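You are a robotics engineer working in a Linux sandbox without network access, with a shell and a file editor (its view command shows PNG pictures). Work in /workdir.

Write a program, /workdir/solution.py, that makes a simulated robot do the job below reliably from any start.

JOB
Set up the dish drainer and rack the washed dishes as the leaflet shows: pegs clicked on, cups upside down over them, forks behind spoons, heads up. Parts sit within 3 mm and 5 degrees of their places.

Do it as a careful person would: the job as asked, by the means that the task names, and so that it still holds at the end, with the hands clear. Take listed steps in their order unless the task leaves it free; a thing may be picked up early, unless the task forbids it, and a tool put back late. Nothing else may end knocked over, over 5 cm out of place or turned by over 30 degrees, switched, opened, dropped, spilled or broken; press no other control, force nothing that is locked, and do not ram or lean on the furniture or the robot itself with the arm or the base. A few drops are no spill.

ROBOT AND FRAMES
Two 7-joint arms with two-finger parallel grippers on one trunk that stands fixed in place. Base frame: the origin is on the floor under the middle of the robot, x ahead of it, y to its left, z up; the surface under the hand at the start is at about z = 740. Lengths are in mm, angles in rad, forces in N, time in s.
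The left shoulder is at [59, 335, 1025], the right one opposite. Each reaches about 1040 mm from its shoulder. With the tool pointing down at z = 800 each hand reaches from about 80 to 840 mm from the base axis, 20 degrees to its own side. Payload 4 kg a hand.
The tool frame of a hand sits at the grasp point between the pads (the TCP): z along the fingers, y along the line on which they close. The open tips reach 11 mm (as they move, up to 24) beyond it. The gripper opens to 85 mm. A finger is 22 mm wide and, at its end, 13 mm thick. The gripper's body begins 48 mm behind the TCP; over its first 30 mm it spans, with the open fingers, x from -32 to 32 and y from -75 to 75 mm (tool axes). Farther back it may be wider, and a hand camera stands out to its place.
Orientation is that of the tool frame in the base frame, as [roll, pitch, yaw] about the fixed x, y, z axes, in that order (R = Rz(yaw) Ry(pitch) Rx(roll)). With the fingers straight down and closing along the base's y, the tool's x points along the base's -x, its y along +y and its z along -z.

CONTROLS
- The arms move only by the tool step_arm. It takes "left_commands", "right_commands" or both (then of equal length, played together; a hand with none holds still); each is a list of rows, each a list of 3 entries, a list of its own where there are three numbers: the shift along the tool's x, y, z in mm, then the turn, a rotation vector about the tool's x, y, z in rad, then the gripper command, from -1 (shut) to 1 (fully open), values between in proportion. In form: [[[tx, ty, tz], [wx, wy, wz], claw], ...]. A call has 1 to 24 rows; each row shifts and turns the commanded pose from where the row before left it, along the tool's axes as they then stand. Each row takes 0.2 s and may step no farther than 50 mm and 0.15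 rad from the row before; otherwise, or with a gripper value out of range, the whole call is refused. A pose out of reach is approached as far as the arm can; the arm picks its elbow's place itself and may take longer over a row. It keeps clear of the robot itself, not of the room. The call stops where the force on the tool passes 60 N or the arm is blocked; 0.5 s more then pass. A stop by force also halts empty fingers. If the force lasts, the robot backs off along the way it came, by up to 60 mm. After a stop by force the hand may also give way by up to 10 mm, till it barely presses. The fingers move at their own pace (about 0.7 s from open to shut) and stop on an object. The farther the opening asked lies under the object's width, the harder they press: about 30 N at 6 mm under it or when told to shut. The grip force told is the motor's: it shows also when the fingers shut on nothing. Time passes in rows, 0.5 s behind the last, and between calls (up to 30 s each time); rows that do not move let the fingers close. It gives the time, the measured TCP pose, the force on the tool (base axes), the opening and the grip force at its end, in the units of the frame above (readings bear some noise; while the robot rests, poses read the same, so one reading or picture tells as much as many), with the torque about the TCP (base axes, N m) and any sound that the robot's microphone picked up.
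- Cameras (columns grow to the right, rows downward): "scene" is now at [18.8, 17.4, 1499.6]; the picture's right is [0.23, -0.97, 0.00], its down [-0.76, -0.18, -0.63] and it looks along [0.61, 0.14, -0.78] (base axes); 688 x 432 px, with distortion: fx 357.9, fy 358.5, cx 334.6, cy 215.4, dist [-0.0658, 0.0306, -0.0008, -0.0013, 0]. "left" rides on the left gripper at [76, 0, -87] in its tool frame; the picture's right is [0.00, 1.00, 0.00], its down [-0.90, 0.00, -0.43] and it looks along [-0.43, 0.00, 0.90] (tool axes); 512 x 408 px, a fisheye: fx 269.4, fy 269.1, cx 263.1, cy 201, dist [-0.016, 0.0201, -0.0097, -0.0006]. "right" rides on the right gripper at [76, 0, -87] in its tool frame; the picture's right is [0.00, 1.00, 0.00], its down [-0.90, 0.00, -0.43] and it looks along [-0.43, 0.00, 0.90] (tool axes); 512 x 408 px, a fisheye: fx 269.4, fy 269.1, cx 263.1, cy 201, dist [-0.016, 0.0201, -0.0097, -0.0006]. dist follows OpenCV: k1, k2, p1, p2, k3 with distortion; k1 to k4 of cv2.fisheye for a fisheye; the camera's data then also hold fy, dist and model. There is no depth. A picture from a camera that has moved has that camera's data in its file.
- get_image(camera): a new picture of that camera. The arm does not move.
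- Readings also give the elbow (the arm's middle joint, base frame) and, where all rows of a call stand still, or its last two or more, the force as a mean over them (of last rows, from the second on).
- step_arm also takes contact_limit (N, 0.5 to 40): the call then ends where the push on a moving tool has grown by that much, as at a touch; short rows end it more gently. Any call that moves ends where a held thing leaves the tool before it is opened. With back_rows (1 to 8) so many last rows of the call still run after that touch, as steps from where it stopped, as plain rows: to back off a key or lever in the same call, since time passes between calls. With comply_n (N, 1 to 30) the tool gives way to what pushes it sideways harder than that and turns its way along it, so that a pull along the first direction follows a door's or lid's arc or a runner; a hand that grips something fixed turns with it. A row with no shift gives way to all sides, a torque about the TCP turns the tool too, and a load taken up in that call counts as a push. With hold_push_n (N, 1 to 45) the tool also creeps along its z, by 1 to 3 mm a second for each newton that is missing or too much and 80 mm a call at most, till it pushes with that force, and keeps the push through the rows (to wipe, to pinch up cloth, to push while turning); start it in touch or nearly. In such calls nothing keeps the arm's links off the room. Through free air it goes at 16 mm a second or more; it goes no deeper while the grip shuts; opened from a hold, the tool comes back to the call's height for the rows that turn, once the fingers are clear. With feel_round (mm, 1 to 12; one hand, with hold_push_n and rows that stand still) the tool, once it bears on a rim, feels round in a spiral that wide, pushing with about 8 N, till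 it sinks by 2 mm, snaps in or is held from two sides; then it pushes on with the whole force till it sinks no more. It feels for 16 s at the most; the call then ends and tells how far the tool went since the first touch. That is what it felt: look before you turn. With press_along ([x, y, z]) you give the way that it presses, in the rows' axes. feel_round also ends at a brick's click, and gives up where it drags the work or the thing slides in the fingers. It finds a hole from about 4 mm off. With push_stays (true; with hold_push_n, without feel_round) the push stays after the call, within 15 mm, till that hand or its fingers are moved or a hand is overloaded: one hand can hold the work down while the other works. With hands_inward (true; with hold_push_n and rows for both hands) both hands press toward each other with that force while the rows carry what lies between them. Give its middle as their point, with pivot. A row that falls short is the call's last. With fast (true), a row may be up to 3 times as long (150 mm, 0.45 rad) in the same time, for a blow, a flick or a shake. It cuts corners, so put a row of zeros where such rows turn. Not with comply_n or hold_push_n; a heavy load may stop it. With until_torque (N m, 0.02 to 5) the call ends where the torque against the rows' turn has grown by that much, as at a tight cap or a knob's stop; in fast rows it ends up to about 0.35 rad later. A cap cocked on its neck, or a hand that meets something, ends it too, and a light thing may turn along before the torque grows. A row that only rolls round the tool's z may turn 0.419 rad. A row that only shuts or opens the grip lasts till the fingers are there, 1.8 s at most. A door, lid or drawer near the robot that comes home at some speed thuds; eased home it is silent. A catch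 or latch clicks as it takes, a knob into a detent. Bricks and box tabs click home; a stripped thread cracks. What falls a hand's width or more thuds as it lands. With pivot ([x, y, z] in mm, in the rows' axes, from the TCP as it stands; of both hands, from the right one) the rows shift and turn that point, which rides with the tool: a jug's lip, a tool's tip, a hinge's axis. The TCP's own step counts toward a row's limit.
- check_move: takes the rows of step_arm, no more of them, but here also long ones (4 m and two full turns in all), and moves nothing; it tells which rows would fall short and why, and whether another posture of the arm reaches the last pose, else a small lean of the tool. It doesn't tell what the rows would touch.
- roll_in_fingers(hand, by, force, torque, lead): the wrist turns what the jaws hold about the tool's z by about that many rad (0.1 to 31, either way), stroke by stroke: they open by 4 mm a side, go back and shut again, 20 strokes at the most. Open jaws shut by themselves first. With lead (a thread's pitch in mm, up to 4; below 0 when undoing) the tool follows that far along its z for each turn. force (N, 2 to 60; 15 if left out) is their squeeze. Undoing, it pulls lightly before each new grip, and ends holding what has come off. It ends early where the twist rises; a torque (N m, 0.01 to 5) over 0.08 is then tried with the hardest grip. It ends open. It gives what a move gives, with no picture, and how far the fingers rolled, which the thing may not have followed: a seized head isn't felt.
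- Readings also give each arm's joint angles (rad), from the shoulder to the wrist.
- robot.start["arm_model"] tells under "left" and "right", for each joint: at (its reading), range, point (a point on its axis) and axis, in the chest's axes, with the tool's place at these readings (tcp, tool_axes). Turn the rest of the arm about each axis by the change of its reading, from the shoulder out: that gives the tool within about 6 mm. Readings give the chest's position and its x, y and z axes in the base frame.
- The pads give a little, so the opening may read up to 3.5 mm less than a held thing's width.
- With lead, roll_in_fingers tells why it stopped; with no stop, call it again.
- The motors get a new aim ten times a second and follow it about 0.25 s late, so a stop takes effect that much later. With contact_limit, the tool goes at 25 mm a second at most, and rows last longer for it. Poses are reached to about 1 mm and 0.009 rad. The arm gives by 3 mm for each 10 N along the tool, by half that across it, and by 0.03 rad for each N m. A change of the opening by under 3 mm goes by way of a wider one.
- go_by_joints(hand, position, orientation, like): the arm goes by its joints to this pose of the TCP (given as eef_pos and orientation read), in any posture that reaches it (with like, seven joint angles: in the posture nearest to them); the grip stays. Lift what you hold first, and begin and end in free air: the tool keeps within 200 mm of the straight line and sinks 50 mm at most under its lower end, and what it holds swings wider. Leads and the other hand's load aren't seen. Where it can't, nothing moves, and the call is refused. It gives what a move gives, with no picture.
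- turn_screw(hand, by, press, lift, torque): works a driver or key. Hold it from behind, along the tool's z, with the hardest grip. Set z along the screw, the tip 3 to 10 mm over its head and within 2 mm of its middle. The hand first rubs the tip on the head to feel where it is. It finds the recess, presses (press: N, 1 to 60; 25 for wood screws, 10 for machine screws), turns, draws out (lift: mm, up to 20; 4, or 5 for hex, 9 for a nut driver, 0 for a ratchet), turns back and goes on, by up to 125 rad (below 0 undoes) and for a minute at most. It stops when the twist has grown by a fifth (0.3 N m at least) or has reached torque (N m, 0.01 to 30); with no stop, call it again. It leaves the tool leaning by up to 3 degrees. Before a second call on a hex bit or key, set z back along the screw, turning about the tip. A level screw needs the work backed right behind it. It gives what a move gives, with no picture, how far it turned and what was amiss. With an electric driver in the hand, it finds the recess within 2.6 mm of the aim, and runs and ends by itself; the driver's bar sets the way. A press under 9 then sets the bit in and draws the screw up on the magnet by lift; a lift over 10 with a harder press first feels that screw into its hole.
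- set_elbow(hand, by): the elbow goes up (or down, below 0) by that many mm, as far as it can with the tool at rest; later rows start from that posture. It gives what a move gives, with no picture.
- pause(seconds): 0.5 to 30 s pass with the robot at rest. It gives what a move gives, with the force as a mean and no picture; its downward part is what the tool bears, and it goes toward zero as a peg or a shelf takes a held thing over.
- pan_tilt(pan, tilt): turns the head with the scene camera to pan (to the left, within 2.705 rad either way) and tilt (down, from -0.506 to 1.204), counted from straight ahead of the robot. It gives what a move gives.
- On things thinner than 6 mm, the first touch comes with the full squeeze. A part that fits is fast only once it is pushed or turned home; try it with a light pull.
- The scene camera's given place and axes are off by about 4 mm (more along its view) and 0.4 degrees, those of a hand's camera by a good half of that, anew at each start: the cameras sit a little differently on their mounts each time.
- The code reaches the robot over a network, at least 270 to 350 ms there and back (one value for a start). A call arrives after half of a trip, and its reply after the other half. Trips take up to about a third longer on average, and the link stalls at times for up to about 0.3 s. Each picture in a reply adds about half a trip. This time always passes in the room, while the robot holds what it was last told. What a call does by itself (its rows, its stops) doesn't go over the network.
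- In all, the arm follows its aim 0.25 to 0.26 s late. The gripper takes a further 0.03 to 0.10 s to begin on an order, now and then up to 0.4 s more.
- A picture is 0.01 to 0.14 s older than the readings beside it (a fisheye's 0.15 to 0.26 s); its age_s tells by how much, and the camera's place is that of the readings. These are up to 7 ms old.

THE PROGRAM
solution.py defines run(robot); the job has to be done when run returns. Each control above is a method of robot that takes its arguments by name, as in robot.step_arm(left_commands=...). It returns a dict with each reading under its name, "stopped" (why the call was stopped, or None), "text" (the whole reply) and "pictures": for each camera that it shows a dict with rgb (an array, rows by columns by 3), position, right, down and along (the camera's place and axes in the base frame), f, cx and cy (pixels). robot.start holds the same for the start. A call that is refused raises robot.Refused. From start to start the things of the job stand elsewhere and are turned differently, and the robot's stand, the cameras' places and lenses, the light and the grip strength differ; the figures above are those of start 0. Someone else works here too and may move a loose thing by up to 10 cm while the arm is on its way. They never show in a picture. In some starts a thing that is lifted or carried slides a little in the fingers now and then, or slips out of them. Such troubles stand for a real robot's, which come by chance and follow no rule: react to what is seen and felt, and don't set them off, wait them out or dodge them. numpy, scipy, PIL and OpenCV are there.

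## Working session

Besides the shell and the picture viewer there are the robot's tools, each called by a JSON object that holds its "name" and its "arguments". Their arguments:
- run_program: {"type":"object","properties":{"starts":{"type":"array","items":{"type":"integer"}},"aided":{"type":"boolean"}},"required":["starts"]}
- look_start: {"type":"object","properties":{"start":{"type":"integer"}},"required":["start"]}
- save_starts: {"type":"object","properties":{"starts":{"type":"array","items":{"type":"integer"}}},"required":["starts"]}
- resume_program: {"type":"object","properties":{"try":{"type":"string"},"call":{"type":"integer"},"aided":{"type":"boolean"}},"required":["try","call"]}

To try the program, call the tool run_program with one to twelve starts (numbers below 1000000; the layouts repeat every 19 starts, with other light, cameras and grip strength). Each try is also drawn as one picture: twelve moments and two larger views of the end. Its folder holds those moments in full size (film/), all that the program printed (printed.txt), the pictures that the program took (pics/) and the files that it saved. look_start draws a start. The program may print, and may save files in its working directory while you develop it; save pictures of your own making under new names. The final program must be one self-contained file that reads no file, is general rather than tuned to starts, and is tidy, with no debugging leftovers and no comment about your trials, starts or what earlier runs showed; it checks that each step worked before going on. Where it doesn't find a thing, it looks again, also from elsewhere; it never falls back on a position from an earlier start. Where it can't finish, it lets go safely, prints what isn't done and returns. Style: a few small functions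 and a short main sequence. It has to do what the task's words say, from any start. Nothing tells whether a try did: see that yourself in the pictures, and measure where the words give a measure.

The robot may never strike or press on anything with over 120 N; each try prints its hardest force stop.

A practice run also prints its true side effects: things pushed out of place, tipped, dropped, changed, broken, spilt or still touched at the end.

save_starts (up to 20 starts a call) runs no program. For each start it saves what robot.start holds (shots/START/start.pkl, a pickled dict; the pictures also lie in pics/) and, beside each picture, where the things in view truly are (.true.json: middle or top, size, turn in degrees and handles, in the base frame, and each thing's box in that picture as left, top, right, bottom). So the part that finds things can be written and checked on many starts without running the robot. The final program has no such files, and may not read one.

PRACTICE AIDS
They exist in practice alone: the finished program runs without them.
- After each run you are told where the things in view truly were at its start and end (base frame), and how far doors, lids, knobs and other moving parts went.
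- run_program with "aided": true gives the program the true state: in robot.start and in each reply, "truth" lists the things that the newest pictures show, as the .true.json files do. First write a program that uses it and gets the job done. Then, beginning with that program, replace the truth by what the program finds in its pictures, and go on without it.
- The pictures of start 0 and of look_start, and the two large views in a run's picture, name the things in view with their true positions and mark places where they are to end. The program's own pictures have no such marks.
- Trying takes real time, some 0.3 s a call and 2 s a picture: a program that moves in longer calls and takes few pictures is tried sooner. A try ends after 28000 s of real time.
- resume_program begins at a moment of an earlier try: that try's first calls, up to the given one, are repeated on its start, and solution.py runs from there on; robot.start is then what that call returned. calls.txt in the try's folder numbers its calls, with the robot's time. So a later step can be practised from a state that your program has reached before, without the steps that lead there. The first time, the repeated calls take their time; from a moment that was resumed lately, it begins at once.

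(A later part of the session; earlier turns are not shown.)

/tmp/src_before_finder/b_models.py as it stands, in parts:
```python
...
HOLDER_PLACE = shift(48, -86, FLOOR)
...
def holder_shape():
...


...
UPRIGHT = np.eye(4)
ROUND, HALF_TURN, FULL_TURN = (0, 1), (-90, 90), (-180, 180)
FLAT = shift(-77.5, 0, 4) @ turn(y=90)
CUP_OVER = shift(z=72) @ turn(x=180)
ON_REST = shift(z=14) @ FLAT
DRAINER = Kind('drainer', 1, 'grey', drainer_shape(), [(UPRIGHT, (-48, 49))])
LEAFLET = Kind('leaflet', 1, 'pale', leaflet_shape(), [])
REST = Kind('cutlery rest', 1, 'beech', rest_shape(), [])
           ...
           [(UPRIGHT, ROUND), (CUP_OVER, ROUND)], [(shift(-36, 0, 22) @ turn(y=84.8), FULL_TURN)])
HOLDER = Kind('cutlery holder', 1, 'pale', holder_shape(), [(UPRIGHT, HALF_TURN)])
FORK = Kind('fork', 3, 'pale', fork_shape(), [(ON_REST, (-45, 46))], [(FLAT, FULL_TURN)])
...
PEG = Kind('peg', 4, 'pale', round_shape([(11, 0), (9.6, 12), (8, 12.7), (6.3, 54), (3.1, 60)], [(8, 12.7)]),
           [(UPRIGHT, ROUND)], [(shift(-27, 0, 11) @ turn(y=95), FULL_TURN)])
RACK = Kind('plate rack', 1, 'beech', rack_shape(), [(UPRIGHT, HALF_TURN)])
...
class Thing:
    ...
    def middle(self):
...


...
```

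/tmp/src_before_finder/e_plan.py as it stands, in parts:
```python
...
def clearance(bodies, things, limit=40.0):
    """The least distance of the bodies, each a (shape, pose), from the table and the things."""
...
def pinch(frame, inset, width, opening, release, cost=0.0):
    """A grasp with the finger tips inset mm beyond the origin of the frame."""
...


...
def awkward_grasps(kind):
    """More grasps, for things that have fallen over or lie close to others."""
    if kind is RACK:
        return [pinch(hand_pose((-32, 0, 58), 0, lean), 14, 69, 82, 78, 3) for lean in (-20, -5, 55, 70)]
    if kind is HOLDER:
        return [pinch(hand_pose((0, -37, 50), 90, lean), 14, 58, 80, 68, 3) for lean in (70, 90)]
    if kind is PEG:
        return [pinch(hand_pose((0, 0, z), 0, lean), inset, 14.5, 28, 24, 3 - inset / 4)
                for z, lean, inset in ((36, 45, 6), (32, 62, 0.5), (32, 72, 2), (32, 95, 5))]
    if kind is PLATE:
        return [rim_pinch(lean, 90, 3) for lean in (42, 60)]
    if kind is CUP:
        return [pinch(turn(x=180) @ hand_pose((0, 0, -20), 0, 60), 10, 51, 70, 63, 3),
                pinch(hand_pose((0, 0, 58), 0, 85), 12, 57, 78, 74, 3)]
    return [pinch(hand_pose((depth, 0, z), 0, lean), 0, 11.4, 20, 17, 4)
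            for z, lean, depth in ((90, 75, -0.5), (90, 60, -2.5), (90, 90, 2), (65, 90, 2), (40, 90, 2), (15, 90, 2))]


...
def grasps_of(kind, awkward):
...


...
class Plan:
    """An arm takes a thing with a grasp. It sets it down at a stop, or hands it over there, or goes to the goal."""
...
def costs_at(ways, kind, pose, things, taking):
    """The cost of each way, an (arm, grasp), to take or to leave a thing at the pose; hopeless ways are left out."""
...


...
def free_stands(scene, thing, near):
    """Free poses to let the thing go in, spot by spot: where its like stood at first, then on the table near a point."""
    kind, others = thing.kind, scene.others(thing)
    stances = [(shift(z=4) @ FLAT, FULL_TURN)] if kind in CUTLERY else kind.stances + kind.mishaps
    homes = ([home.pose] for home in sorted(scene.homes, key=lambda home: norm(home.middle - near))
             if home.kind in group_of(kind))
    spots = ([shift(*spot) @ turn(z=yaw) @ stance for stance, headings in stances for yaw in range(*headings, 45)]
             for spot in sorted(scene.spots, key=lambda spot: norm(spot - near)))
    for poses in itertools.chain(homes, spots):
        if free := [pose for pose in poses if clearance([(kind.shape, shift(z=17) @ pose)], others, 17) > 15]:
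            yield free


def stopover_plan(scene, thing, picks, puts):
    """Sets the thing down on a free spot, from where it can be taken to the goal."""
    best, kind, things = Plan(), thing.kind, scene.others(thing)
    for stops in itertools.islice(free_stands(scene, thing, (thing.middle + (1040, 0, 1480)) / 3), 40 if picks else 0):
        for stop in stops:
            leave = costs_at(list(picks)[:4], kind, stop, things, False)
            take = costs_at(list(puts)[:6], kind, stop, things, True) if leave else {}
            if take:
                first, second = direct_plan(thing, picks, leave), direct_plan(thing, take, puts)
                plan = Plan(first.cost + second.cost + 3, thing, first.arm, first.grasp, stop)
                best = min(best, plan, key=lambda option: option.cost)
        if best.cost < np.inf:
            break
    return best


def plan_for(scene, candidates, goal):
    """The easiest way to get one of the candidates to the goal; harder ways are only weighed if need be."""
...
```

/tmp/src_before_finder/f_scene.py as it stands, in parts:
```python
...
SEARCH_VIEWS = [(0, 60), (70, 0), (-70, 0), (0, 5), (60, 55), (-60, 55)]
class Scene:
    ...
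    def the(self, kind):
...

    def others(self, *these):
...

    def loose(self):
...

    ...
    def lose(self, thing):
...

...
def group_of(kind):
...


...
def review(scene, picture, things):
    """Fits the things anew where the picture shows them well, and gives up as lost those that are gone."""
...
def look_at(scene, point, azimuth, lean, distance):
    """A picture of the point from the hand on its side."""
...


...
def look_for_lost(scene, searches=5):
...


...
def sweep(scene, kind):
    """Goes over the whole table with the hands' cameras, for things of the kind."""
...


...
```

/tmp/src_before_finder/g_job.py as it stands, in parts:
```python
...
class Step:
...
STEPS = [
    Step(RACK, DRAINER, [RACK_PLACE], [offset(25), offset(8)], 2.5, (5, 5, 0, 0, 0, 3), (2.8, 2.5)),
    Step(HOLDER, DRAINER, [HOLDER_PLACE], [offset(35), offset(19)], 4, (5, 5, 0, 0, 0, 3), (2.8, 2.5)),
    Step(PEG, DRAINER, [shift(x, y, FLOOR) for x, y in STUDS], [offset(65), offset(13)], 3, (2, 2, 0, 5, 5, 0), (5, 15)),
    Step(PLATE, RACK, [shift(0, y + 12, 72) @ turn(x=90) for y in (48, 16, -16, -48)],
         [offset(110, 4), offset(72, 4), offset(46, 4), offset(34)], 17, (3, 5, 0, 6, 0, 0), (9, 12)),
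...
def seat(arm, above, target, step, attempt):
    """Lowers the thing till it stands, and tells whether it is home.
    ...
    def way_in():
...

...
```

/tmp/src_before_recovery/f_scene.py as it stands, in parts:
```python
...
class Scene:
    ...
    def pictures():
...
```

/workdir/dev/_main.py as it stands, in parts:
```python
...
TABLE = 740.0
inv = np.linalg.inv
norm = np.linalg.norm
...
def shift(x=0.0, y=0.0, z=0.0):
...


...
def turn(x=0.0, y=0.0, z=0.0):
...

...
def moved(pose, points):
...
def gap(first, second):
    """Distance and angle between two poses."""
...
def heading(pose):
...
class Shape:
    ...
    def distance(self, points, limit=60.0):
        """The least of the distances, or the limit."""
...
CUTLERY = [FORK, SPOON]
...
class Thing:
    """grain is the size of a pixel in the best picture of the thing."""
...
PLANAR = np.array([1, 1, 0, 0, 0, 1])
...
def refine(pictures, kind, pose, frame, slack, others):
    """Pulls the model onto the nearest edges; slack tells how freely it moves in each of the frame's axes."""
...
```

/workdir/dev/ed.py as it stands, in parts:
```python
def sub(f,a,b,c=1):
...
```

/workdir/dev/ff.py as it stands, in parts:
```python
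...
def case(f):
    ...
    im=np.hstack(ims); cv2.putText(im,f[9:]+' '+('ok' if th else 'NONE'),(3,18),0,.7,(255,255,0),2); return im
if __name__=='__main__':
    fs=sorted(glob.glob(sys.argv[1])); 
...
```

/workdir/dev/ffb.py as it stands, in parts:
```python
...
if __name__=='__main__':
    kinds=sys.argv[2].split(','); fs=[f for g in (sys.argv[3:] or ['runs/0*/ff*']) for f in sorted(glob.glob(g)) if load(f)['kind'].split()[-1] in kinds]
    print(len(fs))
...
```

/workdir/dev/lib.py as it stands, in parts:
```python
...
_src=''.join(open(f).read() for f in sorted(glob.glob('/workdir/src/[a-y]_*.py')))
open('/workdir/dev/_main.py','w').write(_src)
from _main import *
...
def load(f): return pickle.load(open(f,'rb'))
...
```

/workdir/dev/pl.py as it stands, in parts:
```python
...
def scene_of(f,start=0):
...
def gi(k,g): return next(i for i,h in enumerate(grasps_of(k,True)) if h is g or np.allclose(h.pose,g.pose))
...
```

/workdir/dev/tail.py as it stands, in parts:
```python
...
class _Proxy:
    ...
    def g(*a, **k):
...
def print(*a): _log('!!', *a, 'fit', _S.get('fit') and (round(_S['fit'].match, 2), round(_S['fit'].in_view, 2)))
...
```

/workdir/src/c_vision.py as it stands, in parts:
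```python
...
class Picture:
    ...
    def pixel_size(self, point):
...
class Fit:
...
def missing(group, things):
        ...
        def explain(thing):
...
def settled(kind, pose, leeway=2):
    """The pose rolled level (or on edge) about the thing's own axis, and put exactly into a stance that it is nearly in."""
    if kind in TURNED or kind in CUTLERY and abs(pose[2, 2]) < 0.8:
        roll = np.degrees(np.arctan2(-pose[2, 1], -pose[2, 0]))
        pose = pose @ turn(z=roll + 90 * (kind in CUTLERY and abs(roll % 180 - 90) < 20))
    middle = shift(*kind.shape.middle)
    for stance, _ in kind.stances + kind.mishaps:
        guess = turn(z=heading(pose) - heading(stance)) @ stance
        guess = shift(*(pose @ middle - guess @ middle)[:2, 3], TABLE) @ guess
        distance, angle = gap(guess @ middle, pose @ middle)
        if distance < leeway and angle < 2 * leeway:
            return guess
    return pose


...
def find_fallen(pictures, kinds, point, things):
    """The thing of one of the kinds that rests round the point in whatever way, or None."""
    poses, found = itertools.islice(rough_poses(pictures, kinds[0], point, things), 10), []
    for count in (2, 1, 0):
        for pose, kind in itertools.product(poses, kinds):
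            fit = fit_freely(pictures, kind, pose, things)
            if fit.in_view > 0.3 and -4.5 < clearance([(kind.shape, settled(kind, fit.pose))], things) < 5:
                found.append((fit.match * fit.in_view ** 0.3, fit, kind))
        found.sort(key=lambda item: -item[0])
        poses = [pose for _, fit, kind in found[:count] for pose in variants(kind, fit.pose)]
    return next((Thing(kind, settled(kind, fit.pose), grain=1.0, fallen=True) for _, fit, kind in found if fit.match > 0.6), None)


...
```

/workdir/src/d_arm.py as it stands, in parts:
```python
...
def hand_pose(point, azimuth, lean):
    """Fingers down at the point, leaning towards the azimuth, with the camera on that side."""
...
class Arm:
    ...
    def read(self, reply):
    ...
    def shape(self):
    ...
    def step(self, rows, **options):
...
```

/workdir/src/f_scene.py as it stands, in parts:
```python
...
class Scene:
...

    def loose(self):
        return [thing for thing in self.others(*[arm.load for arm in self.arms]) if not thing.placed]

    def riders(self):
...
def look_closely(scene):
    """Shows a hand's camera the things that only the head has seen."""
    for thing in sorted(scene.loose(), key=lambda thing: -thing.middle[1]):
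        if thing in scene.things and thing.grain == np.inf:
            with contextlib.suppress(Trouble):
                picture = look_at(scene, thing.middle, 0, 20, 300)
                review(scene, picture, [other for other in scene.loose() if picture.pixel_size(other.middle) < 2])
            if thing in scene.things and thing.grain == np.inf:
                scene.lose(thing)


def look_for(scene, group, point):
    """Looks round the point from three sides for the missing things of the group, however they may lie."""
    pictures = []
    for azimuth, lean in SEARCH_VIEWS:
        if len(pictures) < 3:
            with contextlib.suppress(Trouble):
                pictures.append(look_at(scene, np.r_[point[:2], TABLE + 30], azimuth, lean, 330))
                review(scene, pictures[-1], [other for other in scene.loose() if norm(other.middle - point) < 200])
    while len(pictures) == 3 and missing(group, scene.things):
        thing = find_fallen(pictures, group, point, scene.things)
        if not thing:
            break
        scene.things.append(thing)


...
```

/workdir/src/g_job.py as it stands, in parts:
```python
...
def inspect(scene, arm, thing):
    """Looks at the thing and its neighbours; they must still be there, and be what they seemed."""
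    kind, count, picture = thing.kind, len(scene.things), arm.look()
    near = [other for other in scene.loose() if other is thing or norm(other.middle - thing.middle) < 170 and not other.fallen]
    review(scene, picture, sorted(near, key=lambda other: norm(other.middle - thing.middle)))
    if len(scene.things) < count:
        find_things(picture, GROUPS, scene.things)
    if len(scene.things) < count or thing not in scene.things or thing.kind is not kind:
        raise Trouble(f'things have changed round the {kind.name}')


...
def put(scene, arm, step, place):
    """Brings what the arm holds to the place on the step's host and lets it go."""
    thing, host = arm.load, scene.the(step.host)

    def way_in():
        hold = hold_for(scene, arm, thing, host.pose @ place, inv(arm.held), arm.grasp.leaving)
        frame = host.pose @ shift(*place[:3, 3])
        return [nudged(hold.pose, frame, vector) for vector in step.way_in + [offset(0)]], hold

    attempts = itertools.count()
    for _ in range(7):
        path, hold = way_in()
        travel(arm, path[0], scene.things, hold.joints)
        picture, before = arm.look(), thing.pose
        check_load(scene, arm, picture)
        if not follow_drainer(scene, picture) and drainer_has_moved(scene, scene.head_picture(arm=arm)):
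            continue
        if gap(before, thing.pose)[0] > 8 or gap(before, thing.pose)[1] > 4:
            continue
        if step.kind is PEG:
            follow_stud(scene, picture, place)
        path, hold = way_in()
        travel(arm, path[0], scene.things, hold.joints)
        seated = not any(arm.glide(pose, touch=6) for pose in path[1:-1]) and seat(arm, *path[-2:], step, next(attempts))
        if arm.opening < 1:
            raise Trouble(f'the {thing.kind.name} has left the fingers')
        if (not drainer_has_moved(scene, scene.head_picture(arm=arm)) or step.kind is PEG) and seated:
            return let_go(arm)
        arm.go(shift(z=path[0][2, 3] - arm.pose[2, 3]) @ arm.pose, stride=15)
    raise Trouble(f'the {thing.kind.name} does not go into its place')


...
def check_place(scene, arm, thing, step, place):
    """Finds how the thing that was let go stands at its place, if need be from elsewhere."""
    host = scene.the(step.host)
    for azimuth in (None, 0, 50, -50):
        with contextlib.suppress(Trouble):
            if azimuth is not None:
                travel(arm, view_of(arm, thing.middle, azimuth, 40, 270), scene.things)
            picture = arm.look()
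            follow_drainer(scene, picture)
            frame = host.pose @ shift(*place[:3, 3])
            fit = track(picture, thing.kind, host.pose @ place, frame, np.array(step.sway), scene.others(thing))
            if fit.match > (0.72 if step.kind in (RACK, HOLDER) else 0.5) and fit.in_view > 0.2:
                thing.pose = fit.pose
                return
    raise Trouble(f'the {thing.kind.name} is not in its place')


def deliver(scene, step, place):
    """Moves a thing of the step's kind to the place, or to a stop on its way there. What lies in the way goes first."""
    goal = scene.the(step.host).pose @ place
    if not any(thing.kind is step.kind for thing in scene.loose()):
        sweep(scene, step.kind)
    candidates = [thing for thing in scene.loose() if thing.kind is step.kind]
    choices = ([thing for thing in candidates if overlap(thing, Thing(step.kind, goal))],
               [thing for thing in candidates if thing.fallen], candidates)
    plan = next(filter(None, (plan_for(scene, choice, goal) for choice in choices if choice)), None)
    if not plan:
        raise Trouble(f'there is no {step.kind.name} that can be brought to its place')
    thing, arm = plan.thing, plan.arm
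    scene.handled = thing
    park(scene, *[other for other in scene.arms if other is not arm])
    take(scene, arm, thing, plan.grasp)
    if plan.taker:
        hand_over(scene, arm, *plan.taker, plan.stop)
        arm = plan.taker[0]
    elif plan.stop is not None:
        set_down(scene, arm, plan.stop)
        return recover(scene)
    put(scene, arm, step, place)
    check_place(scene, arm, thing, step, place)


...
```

View /workdir/out/a.png

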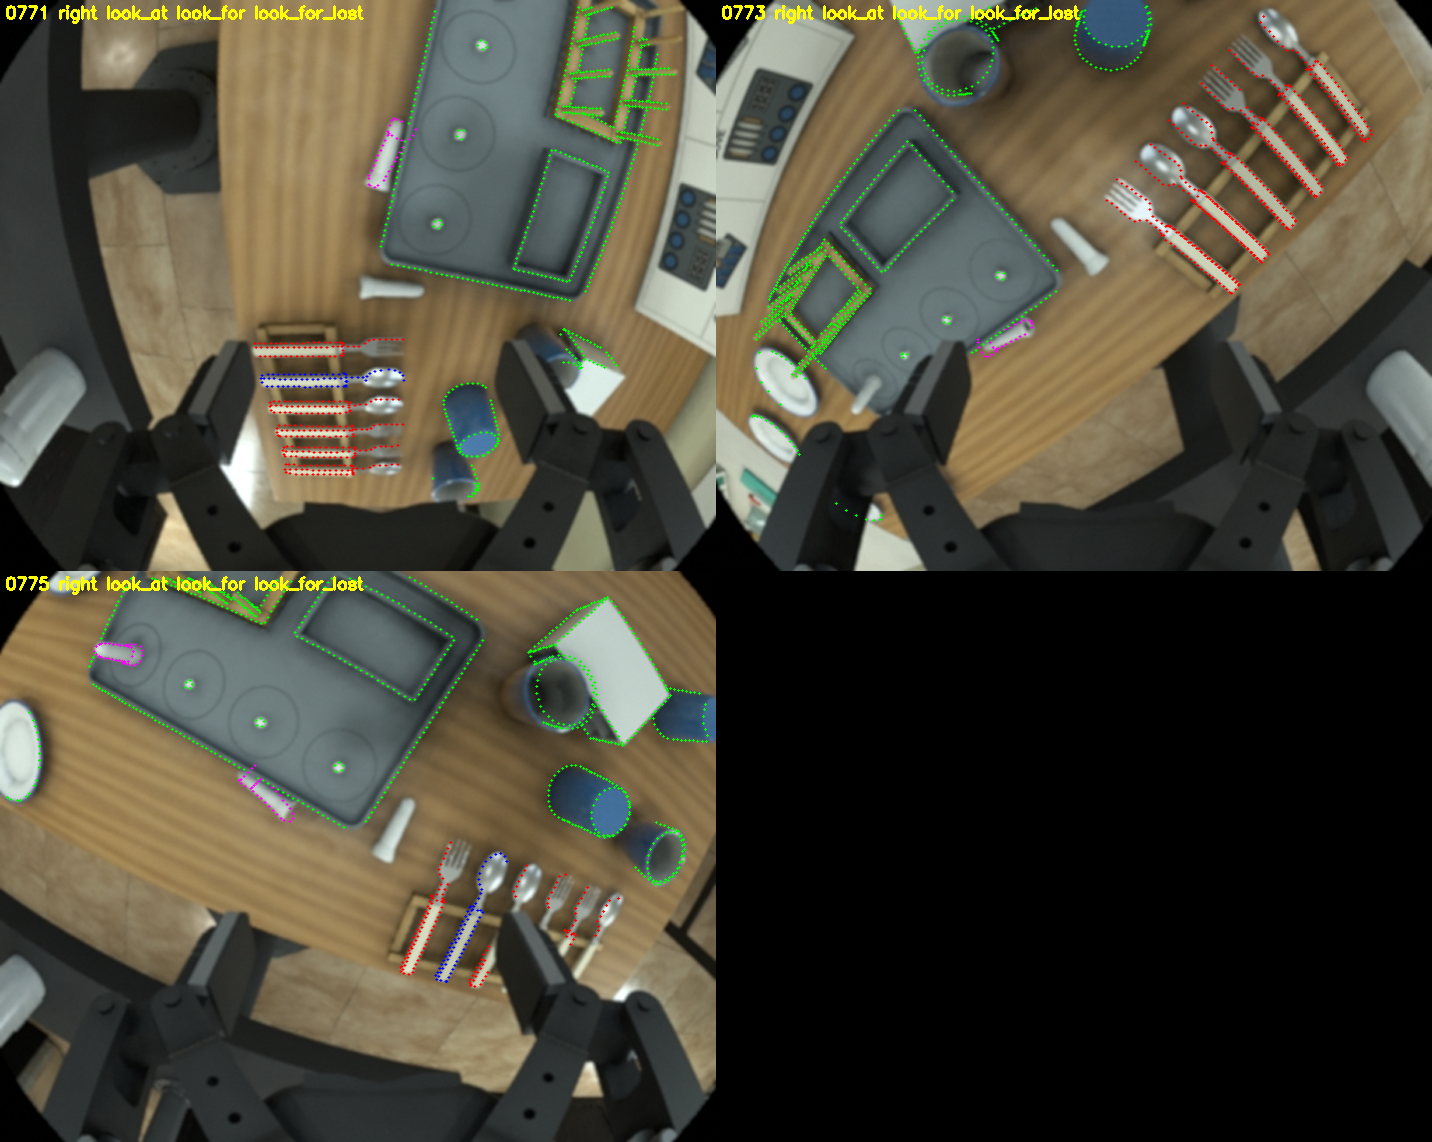

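```bash
cd /workdir; cp -r src /tmp/src_before_e; cat > /tmp/t2.py <<'E'
import sys; sys.path.insert(0,'/workdir/dev')
from ff import *
import multiprocessing as mp
def one(f):
    pics,group,pt,things=case(f); out=[]
    for t in things:
        if t.kind in CUTLERY and not t.placed and norm(t.middle-pt)<200:
            o=[x for x in things if x is not t]
            fits=[refine(pics,k,t.pose,shift(*t.middle),PLANAR,o) for k in CUTLERY]
            i=CUTLERY.index(t.kind)
            out.append(f"{t.kind.name[0]}{'F'*t.fallen} {fits[i].match:.2f}({fits[1-i].match:.2f})/{fits[i].in_view:.1f}")
    return f[5:]+' '+' | '.join(out)
if __name__=='__main__':
    fs=[f for f in sorted(glob.glob('runs/0*/ff*')) if load(f)['kind'] in('fork','spoon')]+sorted(glob.glob('runs/031_start11/ff0775_21*'))
    with mp.Pool(2) as P:
        for l in P.imap(one,fs): print(l)
E
time python /tmp/t2.py; ls /tmp/oldff | head -50
```

```text
023_start4/ff0102_21.pkl f 0.90(0.83)/1.0 | s 0.80(0.75)/1.0 | s 0.79(0.76)/1.0 | f 0.83(0.76)/1.0 | s 0.77(0.70)/1.0
023_start4/ff0170_19.pkl f 0.56(0.53)/1.0 | s 0.78(0.72)/1.0 | f 0.89(0.82)/0.8
023_start4/ff0311_14.pkl s 0.63(0.63)/1.0 | s 0.78(0.70)/1.0 | f 0.77(0.71)/1.0
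023_start9/ff0123_21.pkl f 0.80(0.74)/1.0 | s 0.81(0.74)/0.9 | s 0.81(0.72)/1.0 | f 0.81(0.77)/1.0 | s 0.79(0.71)/1.0
023_start9/ff0212_17.pkl s 0.72(0.77)/0.8 | s 0.85(0.77)/1.0 | s 0.80(0.74)/1.0
023_start9/ff0218_17.pkl f 0.85(0.76)/0.9 | s 0.83(0.74)/1.0 | s 0.83(0.78)/1.0
023_start9/ff0364_12.pkl s 0.81(0.75)/1.0 | s 0.78(0.70)/1.0
024_start5/ff0417_22.pkl s 0.79(0.72)/1.0 | s 0.86(0.77)/0.9 | s 0.81(0.73)/1.0
024_start5/ff0529_22.pkl 
029_start8/ff0390_22.pkl s 0.80(0.72)/1.0 | f 0.83(0.78)/1.0 | f 0.81(0.73)/1.0 | s 0.81(0.74)/0.8 | f 0.82(0.75)/1.0
030_start4/ff0435_22.pkl s 0.64(0.65)/1.0 | s 0.84(0.75)/1.0 | s 0.84(0.78)/1.0
031_start12/ff0424_22.pkl f 0.86(0.82)/1.0 | s 0.81(0.75)/1.0 | s 0.81(0.76)/0.9 | f 0.83(0.78)/1.0 | s 0.83(0.78)/1.0
031_start12/ff0485_22.pkl s 0.80(0.84)/0.8 | s 0.82(0.73)/1.0 | s 0.85(0.82)/1.0 | s 0.57(0.57)/1.0
031_start12/ff0512_22.pkl s 0.75(0.78)/0.8 | s 0.83(0.74)/1.0 | s 0.88(0.82)/1.0 | f 0.56(0.57)/1.0
031_start12/ff0540_22.pkl f 0.84(0.80)/0.8 | s 0.85(0.76)/1.0 | s 0.87(0.83)/1.0 | s 0.62(0.62)/1.0
031_start12/ff0561_22.pkl s 0.78(0.82)/0.8 | s 0.84(0.75)/1.0 | s 0.88(0.84)/1.0 | f 0.54(0.52)/1.0
031_start12/ff0582_22.pkl f 0.83(0.79)/0.8 | s 0.86(0.76)/1.0 | s 0.86(0.81)/1.0 | s 0.64(0.63)/1.0
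031_start15/ff0374_22.pkl f 0.82(0.77)/1.0 | s 0.79(0.71)/1.0 | s 0.82(0.77)/0.8 | f 0.81(0.78)/1.0 | s 0.81(0.74)/1.0
031_start15/ff0436_22.pkl s 0.69(0.74)/0.8 | s 0.75(0.69)/1.0 | s 0.85(0.80)/0.8 | fF 0.60(0.58)/1.0
031_start11/ff0775_21.pkl s 0.78(0.72)/1.0 | s 0.76(0.80)/1.0
10_ff0105_22.pkl
10_ff0112_22.pkl
10_ff0120_22.pkl
10_ff0126_22.pkl
10_ff0134_22.pkl
10_ff0155_22.pkl
10_ff0162_22.pkl
10_ff0168_22.pkl
10_ff0174_22.pkl
10_ff0181_22.pkl
10_ff0189_22.pkl
10_ff0195_22.pkl
10_ff0203_22.pkl
10_ff0224_22.pkl
10_ff0231_22.pkl
10_ff0237_22.pkl
10_ff0243_22.pkl
10_ff0250_22.pkl
10_ff0258_22.pkl
10_ff0264_22.pkl
10_ff0272_22.pkl
10_ff0293_22.pkl
10_ff0300_22.pkl
10_ff0306_22.pkl
10_ff0312_22.pkl
10_ff0319_22.pkl
10_ff0327_22.pkl
10_ff0333_22.pkl
10_ff0341_22.pkl
10_ff0384_21.pkl
11_ff0249_22.pkl
11_ff0290_22.pkl
11_ff0328_22.pkl
11_ff0599_22.pkl
11_ff0681_22.pkl
11_ff0794_22.pkl
11_ff0837_22.pkl
11_ff0890_22.pkl
11_ff0933_22.pkl
11_ff1099_21.pkl
11_ff1211_21.pkl
real	0m18.171s
user	0m33.901s
sys	0m0.438s
```

```bash
cd /workdir; cat > /tmp/e1.py <<'E'
import sys; sys.path.insert(0,'/workdir/dev')
from ed import sub
B,C,D,E,F,G=('src/b_models.py','src/c_vision.py','src/d_arm.py','src/e_plan.py','src/f_scene.py','src/g_job.py')
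sub(B,"""CUP_OVER = shift(z=72) @ turn(x=180)
""","""CUP_OVER = shift(z=72) @ turn(x=180)
PEG_LYING = shift(-30, 0, 11) @ turn(y=95)
HOLDER_LYING = shift(-39, 0, 29) @ turn(y=90)
""")
sub(B,"[(UPRIGHT, ROUND)], [(shift(-27, 0, 11) @ turn(y=95), FULL_TURN)])","[(UPRIGHT, ROUND)], [(PEG_LYING, FULL_TURN)])")
sub(B,"holder_shape(), [(UPRIGHT, HALF_TURN)])","holder_shape(), [(UPRIGHT, HALF_TURN)], [(HOLDER_LYING, FULL_TURN)])")
sub(C,"""        pose = pose @ turn(z=roll + 90 * (kind in CUTLERY and abs(roll % 180 - 90) < 20))
""","""        pose = pose @ turn(z=roll + 90 * (kind in CUTLERY and abs(roll % 180 - 90) < 20))
    elif kind is HOLDER and pose[2, 0] > 0.7:
        pose = pose @ turn(z=180)
""")
sub(C,"""            if fit.in_view > 0.3 and -4.5 < clearance([(kind.shape, settled(kind, fit.pose))], things) < 5:
                found.append((fit.match * fit.in_view ** 0.3, fit, kind))
""","""            if fit.in_view > 0.3 and -4.5 < clearance([(kind.shape, settled(kind, fit.pose))], things) < 5:
                unlikely = kind is HOLDER and fit.pose[2, 2] < -0.9
                found.append((fit.match * fit.in_view ** 0.3 - 0.15 * unlikely, fit, kind))
""")
sub(E,"""        return [pinch(hand_pose((0, -37, 50), 90, lean), 14, 58, 80, 68, 3) for lean in (70, 90)]
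""","""        lying = [pinch(inv(HOLDER_LYING) @ hand_pose((0, 17, 44), 90, lean), 4, 78, 85, 85, 3) for lean in (-30, 0, 30)]
        return lying + [pinch(hand_pose((0, -37, 50), 90, lean), 14, 58, 80, 68, 3) for lean in (70, 90)]
""")
sub(E,"""        return [pinch(hand_pose((0, 0, z), 0, lean), inset, 14.5, 28, 24, 3 - inset / 4)
                for z, lean, inset in ((36, 45, 6), (32, 62, 0.5), (32, 72, 2), (32, 95, 5))]
""","""        endwise = [pinch(inv(PEG_LYING) @ hand_pose((0, y, 2), 90, 0), 0, 60, 70, 68, 5) for y in (-6, 0, 6)]
        return endwise + [pinch(hand_pose((0, 0, z), 0, lean), inset, 14.5, 28, 24, 3 - inset / 4)
                          for z, lean, inset in ((36, 45, 6), (32, 62, 0.5), (32, 72, 2), (32, 95, 5))]
""")
sub(E,"""    return [pinch(hand_pose((depth, 0, z), 0, lean), 0, 11.4, 20, 17, 4)
            for z, lean, depth in ((90, 75, -0.5), (90, 60, -2.5), (90, 90, 2), (65, 90, 2), (40, 90, 2), (15, 90, 2))]
""","""    on_edge = [pinch(hand_pose((0, 0, z), 90, 90), 2, 8, 18, 16, 5) for z in (65, 40, 15)]
    return on_edge + [pinch(hand_pose((depth, 0, z), 0, lean), 0, 11.4, 20, 17, 4) for z, lean, depth in
                      ((90, 75, -0.5), (90, 60, -2.5), (90, 90, 2), (65, 90, 2), (40, 90, 2), (15, 90, 2))]
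""")
sub(E,"""    stances = [(shift(z=4) @ FLAT, FULL_TURN)] if kind in CUTLERY else kind.stances + kind.mishaps
""","""    stances = kind.stances + kind.mishaps
    if kind in CUTLERY:
        stances = [(shift(z=4) @ FLAT, FULL_TURN), (ON_REST @ turn(z=45), FULL_TURN)]
""")
sub(E,"take = costs_at(list(puts)[:6], kind, stop, things, True) if leave else {}","take = costs_at(puts, kind, stop, things, True) if leave else {}")
sub(F,"""def look_for(scene, group, point):
""","""def review_cutlery(scene, pictures, things):
    \"\"\"Gives up as lost the pieces that, seen from several sides, do not lie as they seemed to from one.\"\"\"
    for thing in things:
        fits = [(refine(pictures, kind, thing.pose, shift(*thing.middle), PLANAR, scene.others(thing)), kind) for kind in CUTLERY]
        fit, kind = max(fits, key=lambda item: item[0].match)
        if fit.match > 0.7 and fit.in_view > 0.5:
            thing.kind, thing.pose = kind, fit.pose
        elif fit.in_view > 0.5:
            scene.lose(thing)


def look_for(scene, group, point):
""")
sub(F,"""    pictures = []
    for azimuth, lean in SEARCH_VIEWS:
        if len(pictures) < 3:
            with contextlib.suppress(Trouble):
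                pictures.append(look_at(scene, np.r_[point[:2], TABLE + 30], azimuth, lean, 330))
                review(scene, pictures[-1], [other for other in scene.loose() if norm(other.middle - point) < 200])
    while len(pictures) == 3 and missing(group, scene.things):
""","""    point, pictures = np.r_[point[:2], TABLE + 30], []
    for azimuth, lean in SEARCH_VIEWS:
        with contextlib.suppress(Trouble):
            pictures.append(look_at(scene, point, azimuth, lean, 330))
            review(scene, pictures[-1], scene.loose(point, 200))
        if len(pictures) == 3:
            review_cutlery(scene, pictures, [thing for thing in scene.loose(point, 170) if thing.kind in CUTLERY])
            break
    while len(pictures) == 3 and missing(group, scene.things):
""")
sub(F,"""    def loose(self):
        return [thing for thing in self.others(*[arm.load for arm in self.arms]) if not thing.placed]
""","""    def loose(self, near=0.0, within=np.inf):
        return [thing for thing in self.others(*[arm.load for arm in self.arms])
                if not thing.placed and norm(thing.middle - near) < within]
""")
sub(F,"""    \"\"\"Shows a hand's camera the things that only the head has seen.\"\"\"
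    for thing in sorted(scene.loose(), key=lambda thing: -thing.middle[1]):
        if thing in scene.things and thing.grain == np.inf:
            with contextlib.suppress(Trouble):
                picture = look_at(scene, thing.middle, 0, 20, 300)
                review(scene, picture, [other for other in scene.loose() if picture.pixel_size(other.middle) < 2])
            if thing in scene.things and thing.grain == np.inf:
                scene.lose(thing)
""","""    \"\"\"Shows a hand's camera the things that only the head has seen. Stray cutlery may lie askew and is sought anew.\"\"\"
    for thing in scene.loose():
        if scene.homes and thing.kind in CUTLERY and thing.grain == np.inf:
            scene.lose(thing)
    for thing in sorted(scene.loose(), key=lambda thing: -thing.middle[1]):
        if thing in scene.things and thing.grain == np.inf:
            with contextlib.suppress(Trouble):
                picture = look_at(scene, thing.middle, 0, 20, 300)
                review(scene, picture, [other for other in scene.loose() if picture.pixel_size(other.middle) < 2])
            if thing in scene.things and thing.grain == np.inf:
                scene.lose(thing)
""")
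sub(G,"""    near = [other for other in scene.loose() if other is thing or norm(other.middle - thing.middle) < 170 and not other.fallen]
""","""    near = [other for other in scene.loose(thing.middle, 170) if other is thing or not other.fallen]
""")
sub(G,"""    attempts = itertools.count()
    for _ in range(7):
        path, hold = way_in()
""","""    attempts = [0, 1, 2]
    for _ in range(7):
        if not attempts:
            break
        path, hold = way_in()
""")
sub(G,"seat(arm, *path[-2:], step, next(attempts))","seat(arm, *path[-2:], step, attempt)")
sub(G,"""        seated = not any(""","""        attempt = attempts.pop(0)
        seated = not any(""")
sub(G,"""fit.match > (0.72 if step.kind in (RACK, HOLDER) else 0.5) and""","""fit.match > {RACK: 0.72, HOLDER: 0.72, PEG: 0.3}.get(step.kind, 0.5) and""")
sub(G,"""    if not any(thing.kind is step.kind for thing in scene.loose()):
        sweep(scene, step.kind)
""","""    if not any(thing.kind is step.kind for thing in scene.loose()):
        for thing in scene.loose():
            if thing.kind in group_of(step.kind):
                scene.lose(thing)
        look_for_lost(scene)
        sweep(scene, step.kind)
""")
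E
python /tmp/e1.py; cat > /tmp/t3.py <<'E'
import sys; sys.path.insert(0,'/workdir/dev')
from pl import *
import time
def show(sc,cands,goal):
    t0=time.time(); p=plan_for(sc,cands,goal); k=cands[0].kind
    print(cands[0].kind.name,cands[0].middle.round(),round(heading(cands[0].pose)),'->',p and (p.arm.side,gi(k,p.grasp),round(p.cost,1),p.stop is not None and (p.stop[:3,3].round().tolist(),p.stop[2,:3].round(2).tolist(),round(heading(p.stop)))),f'{time.time()-t0:.0f}s',flush=True)
    return p
if __name__=='__main__':
  sc=scene_of('runs/031_start11/p0817.pkl',11)
  for t in [t for t in sc.loose() if t.kind is PEG]: show(sc,[t],sc.the(DRAINER).pose@STEPS[2].places[1])
  for f,s in (('runs/031_start10/p0436.pkl',10),('runs/031_start11/p0817.pkl',11),('runs/031_start14/p0300.pkl',14)):
    sc=scene_of(f,s); t=sc.the(HOLDER); t.pose=settled(HOLDER,t.pose); print(t.pose[:3,2].round(2),t.pose[2].round(2))
    goal=sc.the(DRAINER).pose@HOLDER_PLACE
    if not show(sc,[t],goal): explain(sc,t,goal)
  sc=scene_of('runs/030_start4/p0441.pkl',4)
  t=next(t for t in sc.loose() if t.kind is FORK); goal=sc.the(HOLDER).pose@STEPS[4].places[2]
  show(sc,[t],goal)
  t.pose=shift(520,-60,TABLE+2)@turn(z=70)@FLAT@turn(z=90); show(sc,[t],goal) or explain(sc,t,goal)
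E
python /tmp/t3.py
```

```text
peg [532. -37. 748.] -118 -> None 16s
peg [ 543. -161.  748.] -4 -> ('right', 3, np.float64(22.8), ([490.0, -70.0, 751.0], [-1.0, 0.0, -0.09], 90)) 27s
[0.92 0.39 0.  ] [ -1.   0.   0. 769.]
cutlery holder [ 824. -341.  769.] 23 -> ('right', 9, np.float64(11.5), ([484.0, 7.0, 1060.0], [0.0, -1.0, 0.0], 0)) 4s
[ 0.93 -0.37  0.  ] [ -1.   0.   0. 769.]
cutlery holder [ 759. -274.  769.] -22 -> None 3s
puts [('r', 3, np.float64(0.3)), ('r', 1, np.float64(0.3)), ('r', 4, np.float64(0.5)), ('r', 0, np.float64(0.5)), ('r', 2, np.float64(0.7)), ('r', 5, np.float64(0.8)), ('l', 5, np.float64(1.5)), ('l', 4, np.float64(1.6)), ('l', 0, np.float64(1.6)), ('r', 15, np.float64(1.8)), ('r', 17, np.float64(1.8)), ('r', 7, np.float64(1.9)), ('r', 14, np.float64(2.0)), ('r', 18, np.float64(2.0)), ('r', 8, np.float64(2.0)), ('l', 7, np.float64(2.1)), ('r', 16, np.float64(2.2)), ('l', 8, np.float64(2.2)), ('l', 6, np.float64(2.9)), ('l', 14, np.float64(3.1)), ('l', 18, np.float64(3.1)), ('r', 21, np.float64(3.4)), ('l', 19, np.float64(3.5)), ('r', 22, np.float64(3.5)), ('l', 21, np.float64(3.6)), ('l', 22, np.float64(3.7)), ('r', 6, np.float64(4.1)), ('l', 20, np.float64(4.4))]
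picks []
[0.85 0.53 0.  ] [ -1.   0.   0. 769.]
cutlery holder [ 808. -338.  769.] 32 -> None 3s
puts [('l', 4, np.float64(0.8)), ('l', 0, np.float64(0.9)), ('l', 5, np.float64(1.0)), ('r', 5, np.float64(1.1)), ('r', 6, np.float64(1.1)), ('r', 4, np.float64(1.3)), ('r', 0, np.float64(1.4)), ('l', 3, np.float64(1.9)), ('l', 1, np.float64(1.9)), ('r', 7, np.float64(1.9)), ('l', 7, np.float64(1.9)), ('r', 8, np.float64(2.0)), ('l', 8, np.float64(2.1)), ('l', 14, np.float64(2.3)), ('l', 18, np.float64(2.4)), ('l', 6, np.float64(2.5)), ('r', 19, np.float64(2.6)), ('r', 20, np.float64(2.8)), ('l', 19, np.float64(2.8)), ('r', 14, np.float64(2.8)), ('r', 18, np.float64(2.9)), ('l', 15, np.float64(3.4)), ('l', 17, np.float64(3.4)), ('r', 21, np.float64(3.4)), ('l', 21, np.float64(3.4)), ('r', 22, np.float64(3.5)), ('l', 22, np.float64(3.5)), ('r', 12, np.float64(3.6)), ('l', 20, np.float64(4.0))]
picks []
fork [ 474. -344.  758.] -50 -> ('right', 13, np.float64(18.9), ([351.0, -167.0, 758.0], [-1.0, 0.0, 0.0], 8)) 5s
fork [520. -60. 746.] 115 -> ('left', 8, np.float64(25.2), ([372.0, -40.0, 758.0], [-0.71, 0.71, 0.0], 0)) 5s
```

```bash
cd /workdir; cat > /tmp/e2.py <<'E'
import sys; sys.path.insert(0,'/workdir/dev')
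from ed import sub
B,C,D,E,F,G=('src/b_models.py','src/c_vision.py','src/d_arm.py','src/e_plan.py','src/f_scene.py','src/g_job.py')
sub(E,"""def stopover_plan(scene, thing, picks, puts):
    \"\"\"Sets the thing down on a free spot, from where it can be taken to the goal.\"\"\"
    best, kind, things = Plan(), thing.kind, scene.others(thing)
    for stops in itertools.islice(free_stands(scene, thing, (thing.middle + (1040, 0, 1480)) / 3), 40 if picks else 0):
        for stop in stops:
""","""def stopover_plan(scene, thing, picks, puts, away=0.0):
    \"\"\"Sets the thing down on a free spot, at least so far away, from where it can be taken to the goal.\"\"\"
    best, kind, things = Plan(), thing.kind, scene.others(thing)
    stands = free_stands(scene, thing, (thing.middle + (1040, 0, 1480)) / 3)
    stands = (stops for stops in stands if gap(stops[0], thing.pose)[0] >= away)
    for stops in itertools.islice(stands, 40 if picks else 0):
        for stop in stops:
""")
s=open(E).read()
s+='''


def clearing_plan(scene, blocked):
    """Moves the nearest neighbour of a thing that cannot be taken out of the way."""
    def room(thing):
        return blocked.kind.shape.distance(moved(inv(blocked.pose) @ thing.pose, thing.kind.shape.skin))

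    for thing in sorted(scene.loose(), key=room):
        if thing is not blocked and room(thing) < 40:
            ways = itertools.product(scene.arms, grasps_of(thing.kind, True))
            picks = costs_at(ways, thing.kind, thing.pose, scene.others(thing), True)
            plan = stopover_plan(scene, thing, picks, picks, away=170)
            if plan.thing:
                return plan
    return None
'''
open(E,'w').write(s)
sub(G,"""    plan = next(filter(None, (plan_for(scene, choice, goal) for choice in choices if choice)), None)
""","""    plans = itertools.chain((plan_for(scene, choice, goal) for choice in choices if choice),
                            (clearing_plan(scene, thing) for thing in candidates))
    plan = next(filter(None, plans), None)
""")
E
python /tmp/e2.py; tail -25 src/e_plan.py | head -12; head -5 src/f_scene.py; cat > /tmp/t4.py <<'E'
import sys; sys.path.insert(0,'/tmp')
from t3 import *
def clr(sc,t):
    t0=time.time(); p=clearing_plan(sc,t)
    print('  clear',p and (p.thing.kind.name,p.thing.middle.round(),p.arm.side,gi(p.thing.kind,p.grasp),round(p.cost,1),p.stop[:3,3].round().tolist(),p.stop[2,:3].round(2).tolist()),f'{time.time()-t0:.0f}s'); return p
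for f,s in (('runs/031_start11/p0817.pkl',11),('runs/031_start14/p0300.pkl',14)):
    sc=scene_of(f,s); t=sc.the(HOLDER); t.pose=settled(HOLDER,t.pose)
    goal=sc.the(DRAINER).pose@HOLDER_PLACE
    for k in range(4):
        if show(sc,[t],goal): break
        p=clr(sc,t)
        if not p: break
        p.thing.pose=p.stop
sc=scene_of('runs/031_start11/p0817.pkl',11)
pegs=[t for t in sc.loose() if t.kind is PEG]; sc.things.remove(pegs[0]); t=pegs[1]; D=sc.the(DRAINER).pose
for yaw,x in((90-5,-118.6),(90,-121),(110,-131),(70,-121),(0,-140),(180,-140)):
    t.pose=D@shift(x,0)@turn(z=yaw)@PEG_LYING; print(yaw,round(clearance([(PEG.shape,shift(z=5)@t.pose)],[sc.the(DRAINER)]),1),end=' ')
    show(sc,[t],D@STEPS[2].places[1])
E
python /tmp/t4.py
```

```text
            yield [handover_plan(thing, picks, puts, scene.others(thing), spot) for thing, picks in starts], 14
        yield [stopover_plan(scene, thing, picks, puts) for thing, picks in starts], np.inf

    best = Plan()
    for plans, good_enough in rounds():
        best = min([best] + plans, key=lambda plan: plan.cost)
        if best.cost < good_enough:
            return best
    return None



# ---------------------------------------------------------------- keeping track of the things

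GROUPS = [[PLATE], [CUP], [HOLDER], CUTLERY, [PEG], [RACK]]
HEAD_VIEWS = [(0.1, 0.82), (0.45, 0.85), (-0.35, 0.85), (0.1, 0.6), (0.1, 1.1)]
STUD_VIEWS = [(-16, -50, 70, 55, 300), (-66, -100, 70, 0, 230), (-166, 100, 35, 0, 230), (-66, 0, -70, 0, 340),
cutlery holder [ 759. -274.  769.] -22 -> None 3s
  clear ('cup', array([ 710., -227.,  776.]), 'right', 13, np.float64(22.6), [483.0, -10.0, 762.0], [-1.0, 0.0, 0.09]) 3s
cutlery holder [ 759. -274.  769.] -22 -> ('right', 10, np.float64(11.4), ([495.0, 21.0, 940.0], [0.0, -1.0, 0.0], 0)) 2s
cutlery holder [ 808. -338.  769.] 32 -> None 2s
  clear ('cup', array([ 738., -366.,  776.]), 'right', 1, np.float64(3.8), [530.0, -40.0, 812.0], [0.0, 0.0, -1.0]) 5s
cutlery holder [ 808. -338.  769.] 32 -> ('right', 9, np.float64(9.5), ([510.0, 41.0, 1060.0], [0.0, -1.0, 0.0], 0)) 3s
85 0.3 peg [545.  34. 748.] 76 -> None 18s
90 -0.0 peg [543.  34. 748.] 81 -> ('right', 5, np.float64(22.6), ([473.0, 43.0, 751.0], [-1.0, 0.0, -0.09], -45)) 28s
110 0.4 peg [533.  36. 748.] 101 -> None 12s
70 -1.5 peg [543.  34. 748.] 61 -> None 11s
0 -0.0 peg [524.  38. 748.] -9 -> ('right', 8, np.float64(8.1), False) 10s
180 -1.0 peg [525.  38. 748.] 171 -> ('right', 8, np.float64(7.9), False) 11s
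```

```bash
cd /workdir; cat > /tmp/t5.py <<'E'
import sys; sys.path.insert(0,'/tmp')
from t3 import *
tray=Thing(DRAINER,shift(650,0,TABLE)); D=tray.pose
def ew(y,az): return pinch(inv(PEG_LYING) @ hand_pose((0, y, 2), 90+az, 0), 0, 60, 70, 68, 5)
G={f'e{y},{az}':ew(y,az) for y in (-6,0,6) for az in (-10,-5,0,5,10)}
for z,lean,inset,op in ((32,62,.5,28),(32,72,2,28),(32,95,5,28),(48,95,4.5,20),(48,72,2,20),(22,95,6,23)):
    G[f's{z},{lean}']=pinch(hand_pose((0,0,z),0,lean),inset,14,op,24)
for yaw in range(0,181,5):
    p=D@turn(z=yaw)@PEG_LYING; pts=moved(p,PEG.shape.skin); pts=pts[pts[:,2]<TABLE+18]
    p=shift(x=650-110-pts[:,0].max())@p
    ok=[n for n,g in G.items() if max(clearance([(g.taking,p@s@g.pose)],[tray]) for s in [turn(z=a) for a in (165,180,195,-15,0,15)])>0.5]
    print(yaw,ok)
E
python /tmp/t5.py
```

```text
0 ['s32,62', 's32,72', 's32,95', 's48,95', 's22,95']
5 ['s32,62', 's32,72', 's32,95', 's22,95']
10 ['s32,62', 's32,72', 's32,95', 's22,95']
15 ['s32,62', 's32,72', 's32,95', 's22,95']
20 ['s32,72', 's32,95', 's22,95']
25 ['s32,72', 's32,95', 's22,95']
30 ['s32,95', 's22,95']
35 ['s22,95']
40 ['s22,95']
45 ['s22,95']
50 []
55 []
60 []
65 []
70 ['e6,10']
75 ['e6,10']
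80 ['e6,5', 'e6,10']
85 ['e6,5']
90 ['e6,-5', 'e6,0', 'e6,5']
95 ['e0,-5', 'e6,-10', 'e6,-5', 'e6,0']
100 ['e0,-10', 'e0,-5', 'e6,-10', 'e6,-5', 'e6,0']
105 ['e0,-10', 'e6,-10', 'e6,-5', 'e6,0']
110 ['e0,-10', 'e6,-10', 'e6,-5', 's48,95', 's48,72']
115 ['e6,-10', 'e6,-5', 's48,95', 's48,72']
120 ['e6,-10', 's48,95', 's48,72']
125 ['e6,-10', 's32,62', 's48,95', 's48,72']
130 ['s32,62', 's32,72', 's32,95', 's48,95', 's48,72']
135 ['s32,62', 's32,72', 's32,95', 's48,95', 's48,72']
140 ['s32,62', 's32,72', 's32,95', 's48,95', 's48,72']
145 ['s32,62', 's32,72', 's32,95', 's48,95', 's48,72', 's22,95']
150 ['s32,62', 's32,72', 's32,95', 's48,95', 's48,72', 's22,95']
155 ['s32,62', 's32,72', 's32,95', 's48,95', 's48,72', 's22,95']
160 ['s32,62', 's32,72', 's32,95', 's48,95', 's48,72', 's22,95']
165 ['s32,62', 's32,72', 's32,95', 's48,95', 's48,72', 's22,95']
170 ['s32,62', 's32,72', 's32,95', 's48,95', 's48,72', 's22,95']
175 ['s32,62', 's32,72', 's32,95', 's48,95', 's48,72', 's22,95']
180 ['s32,62', 's32,72', 's32,95', 's48,95', 's48,72', 's22,95']
```

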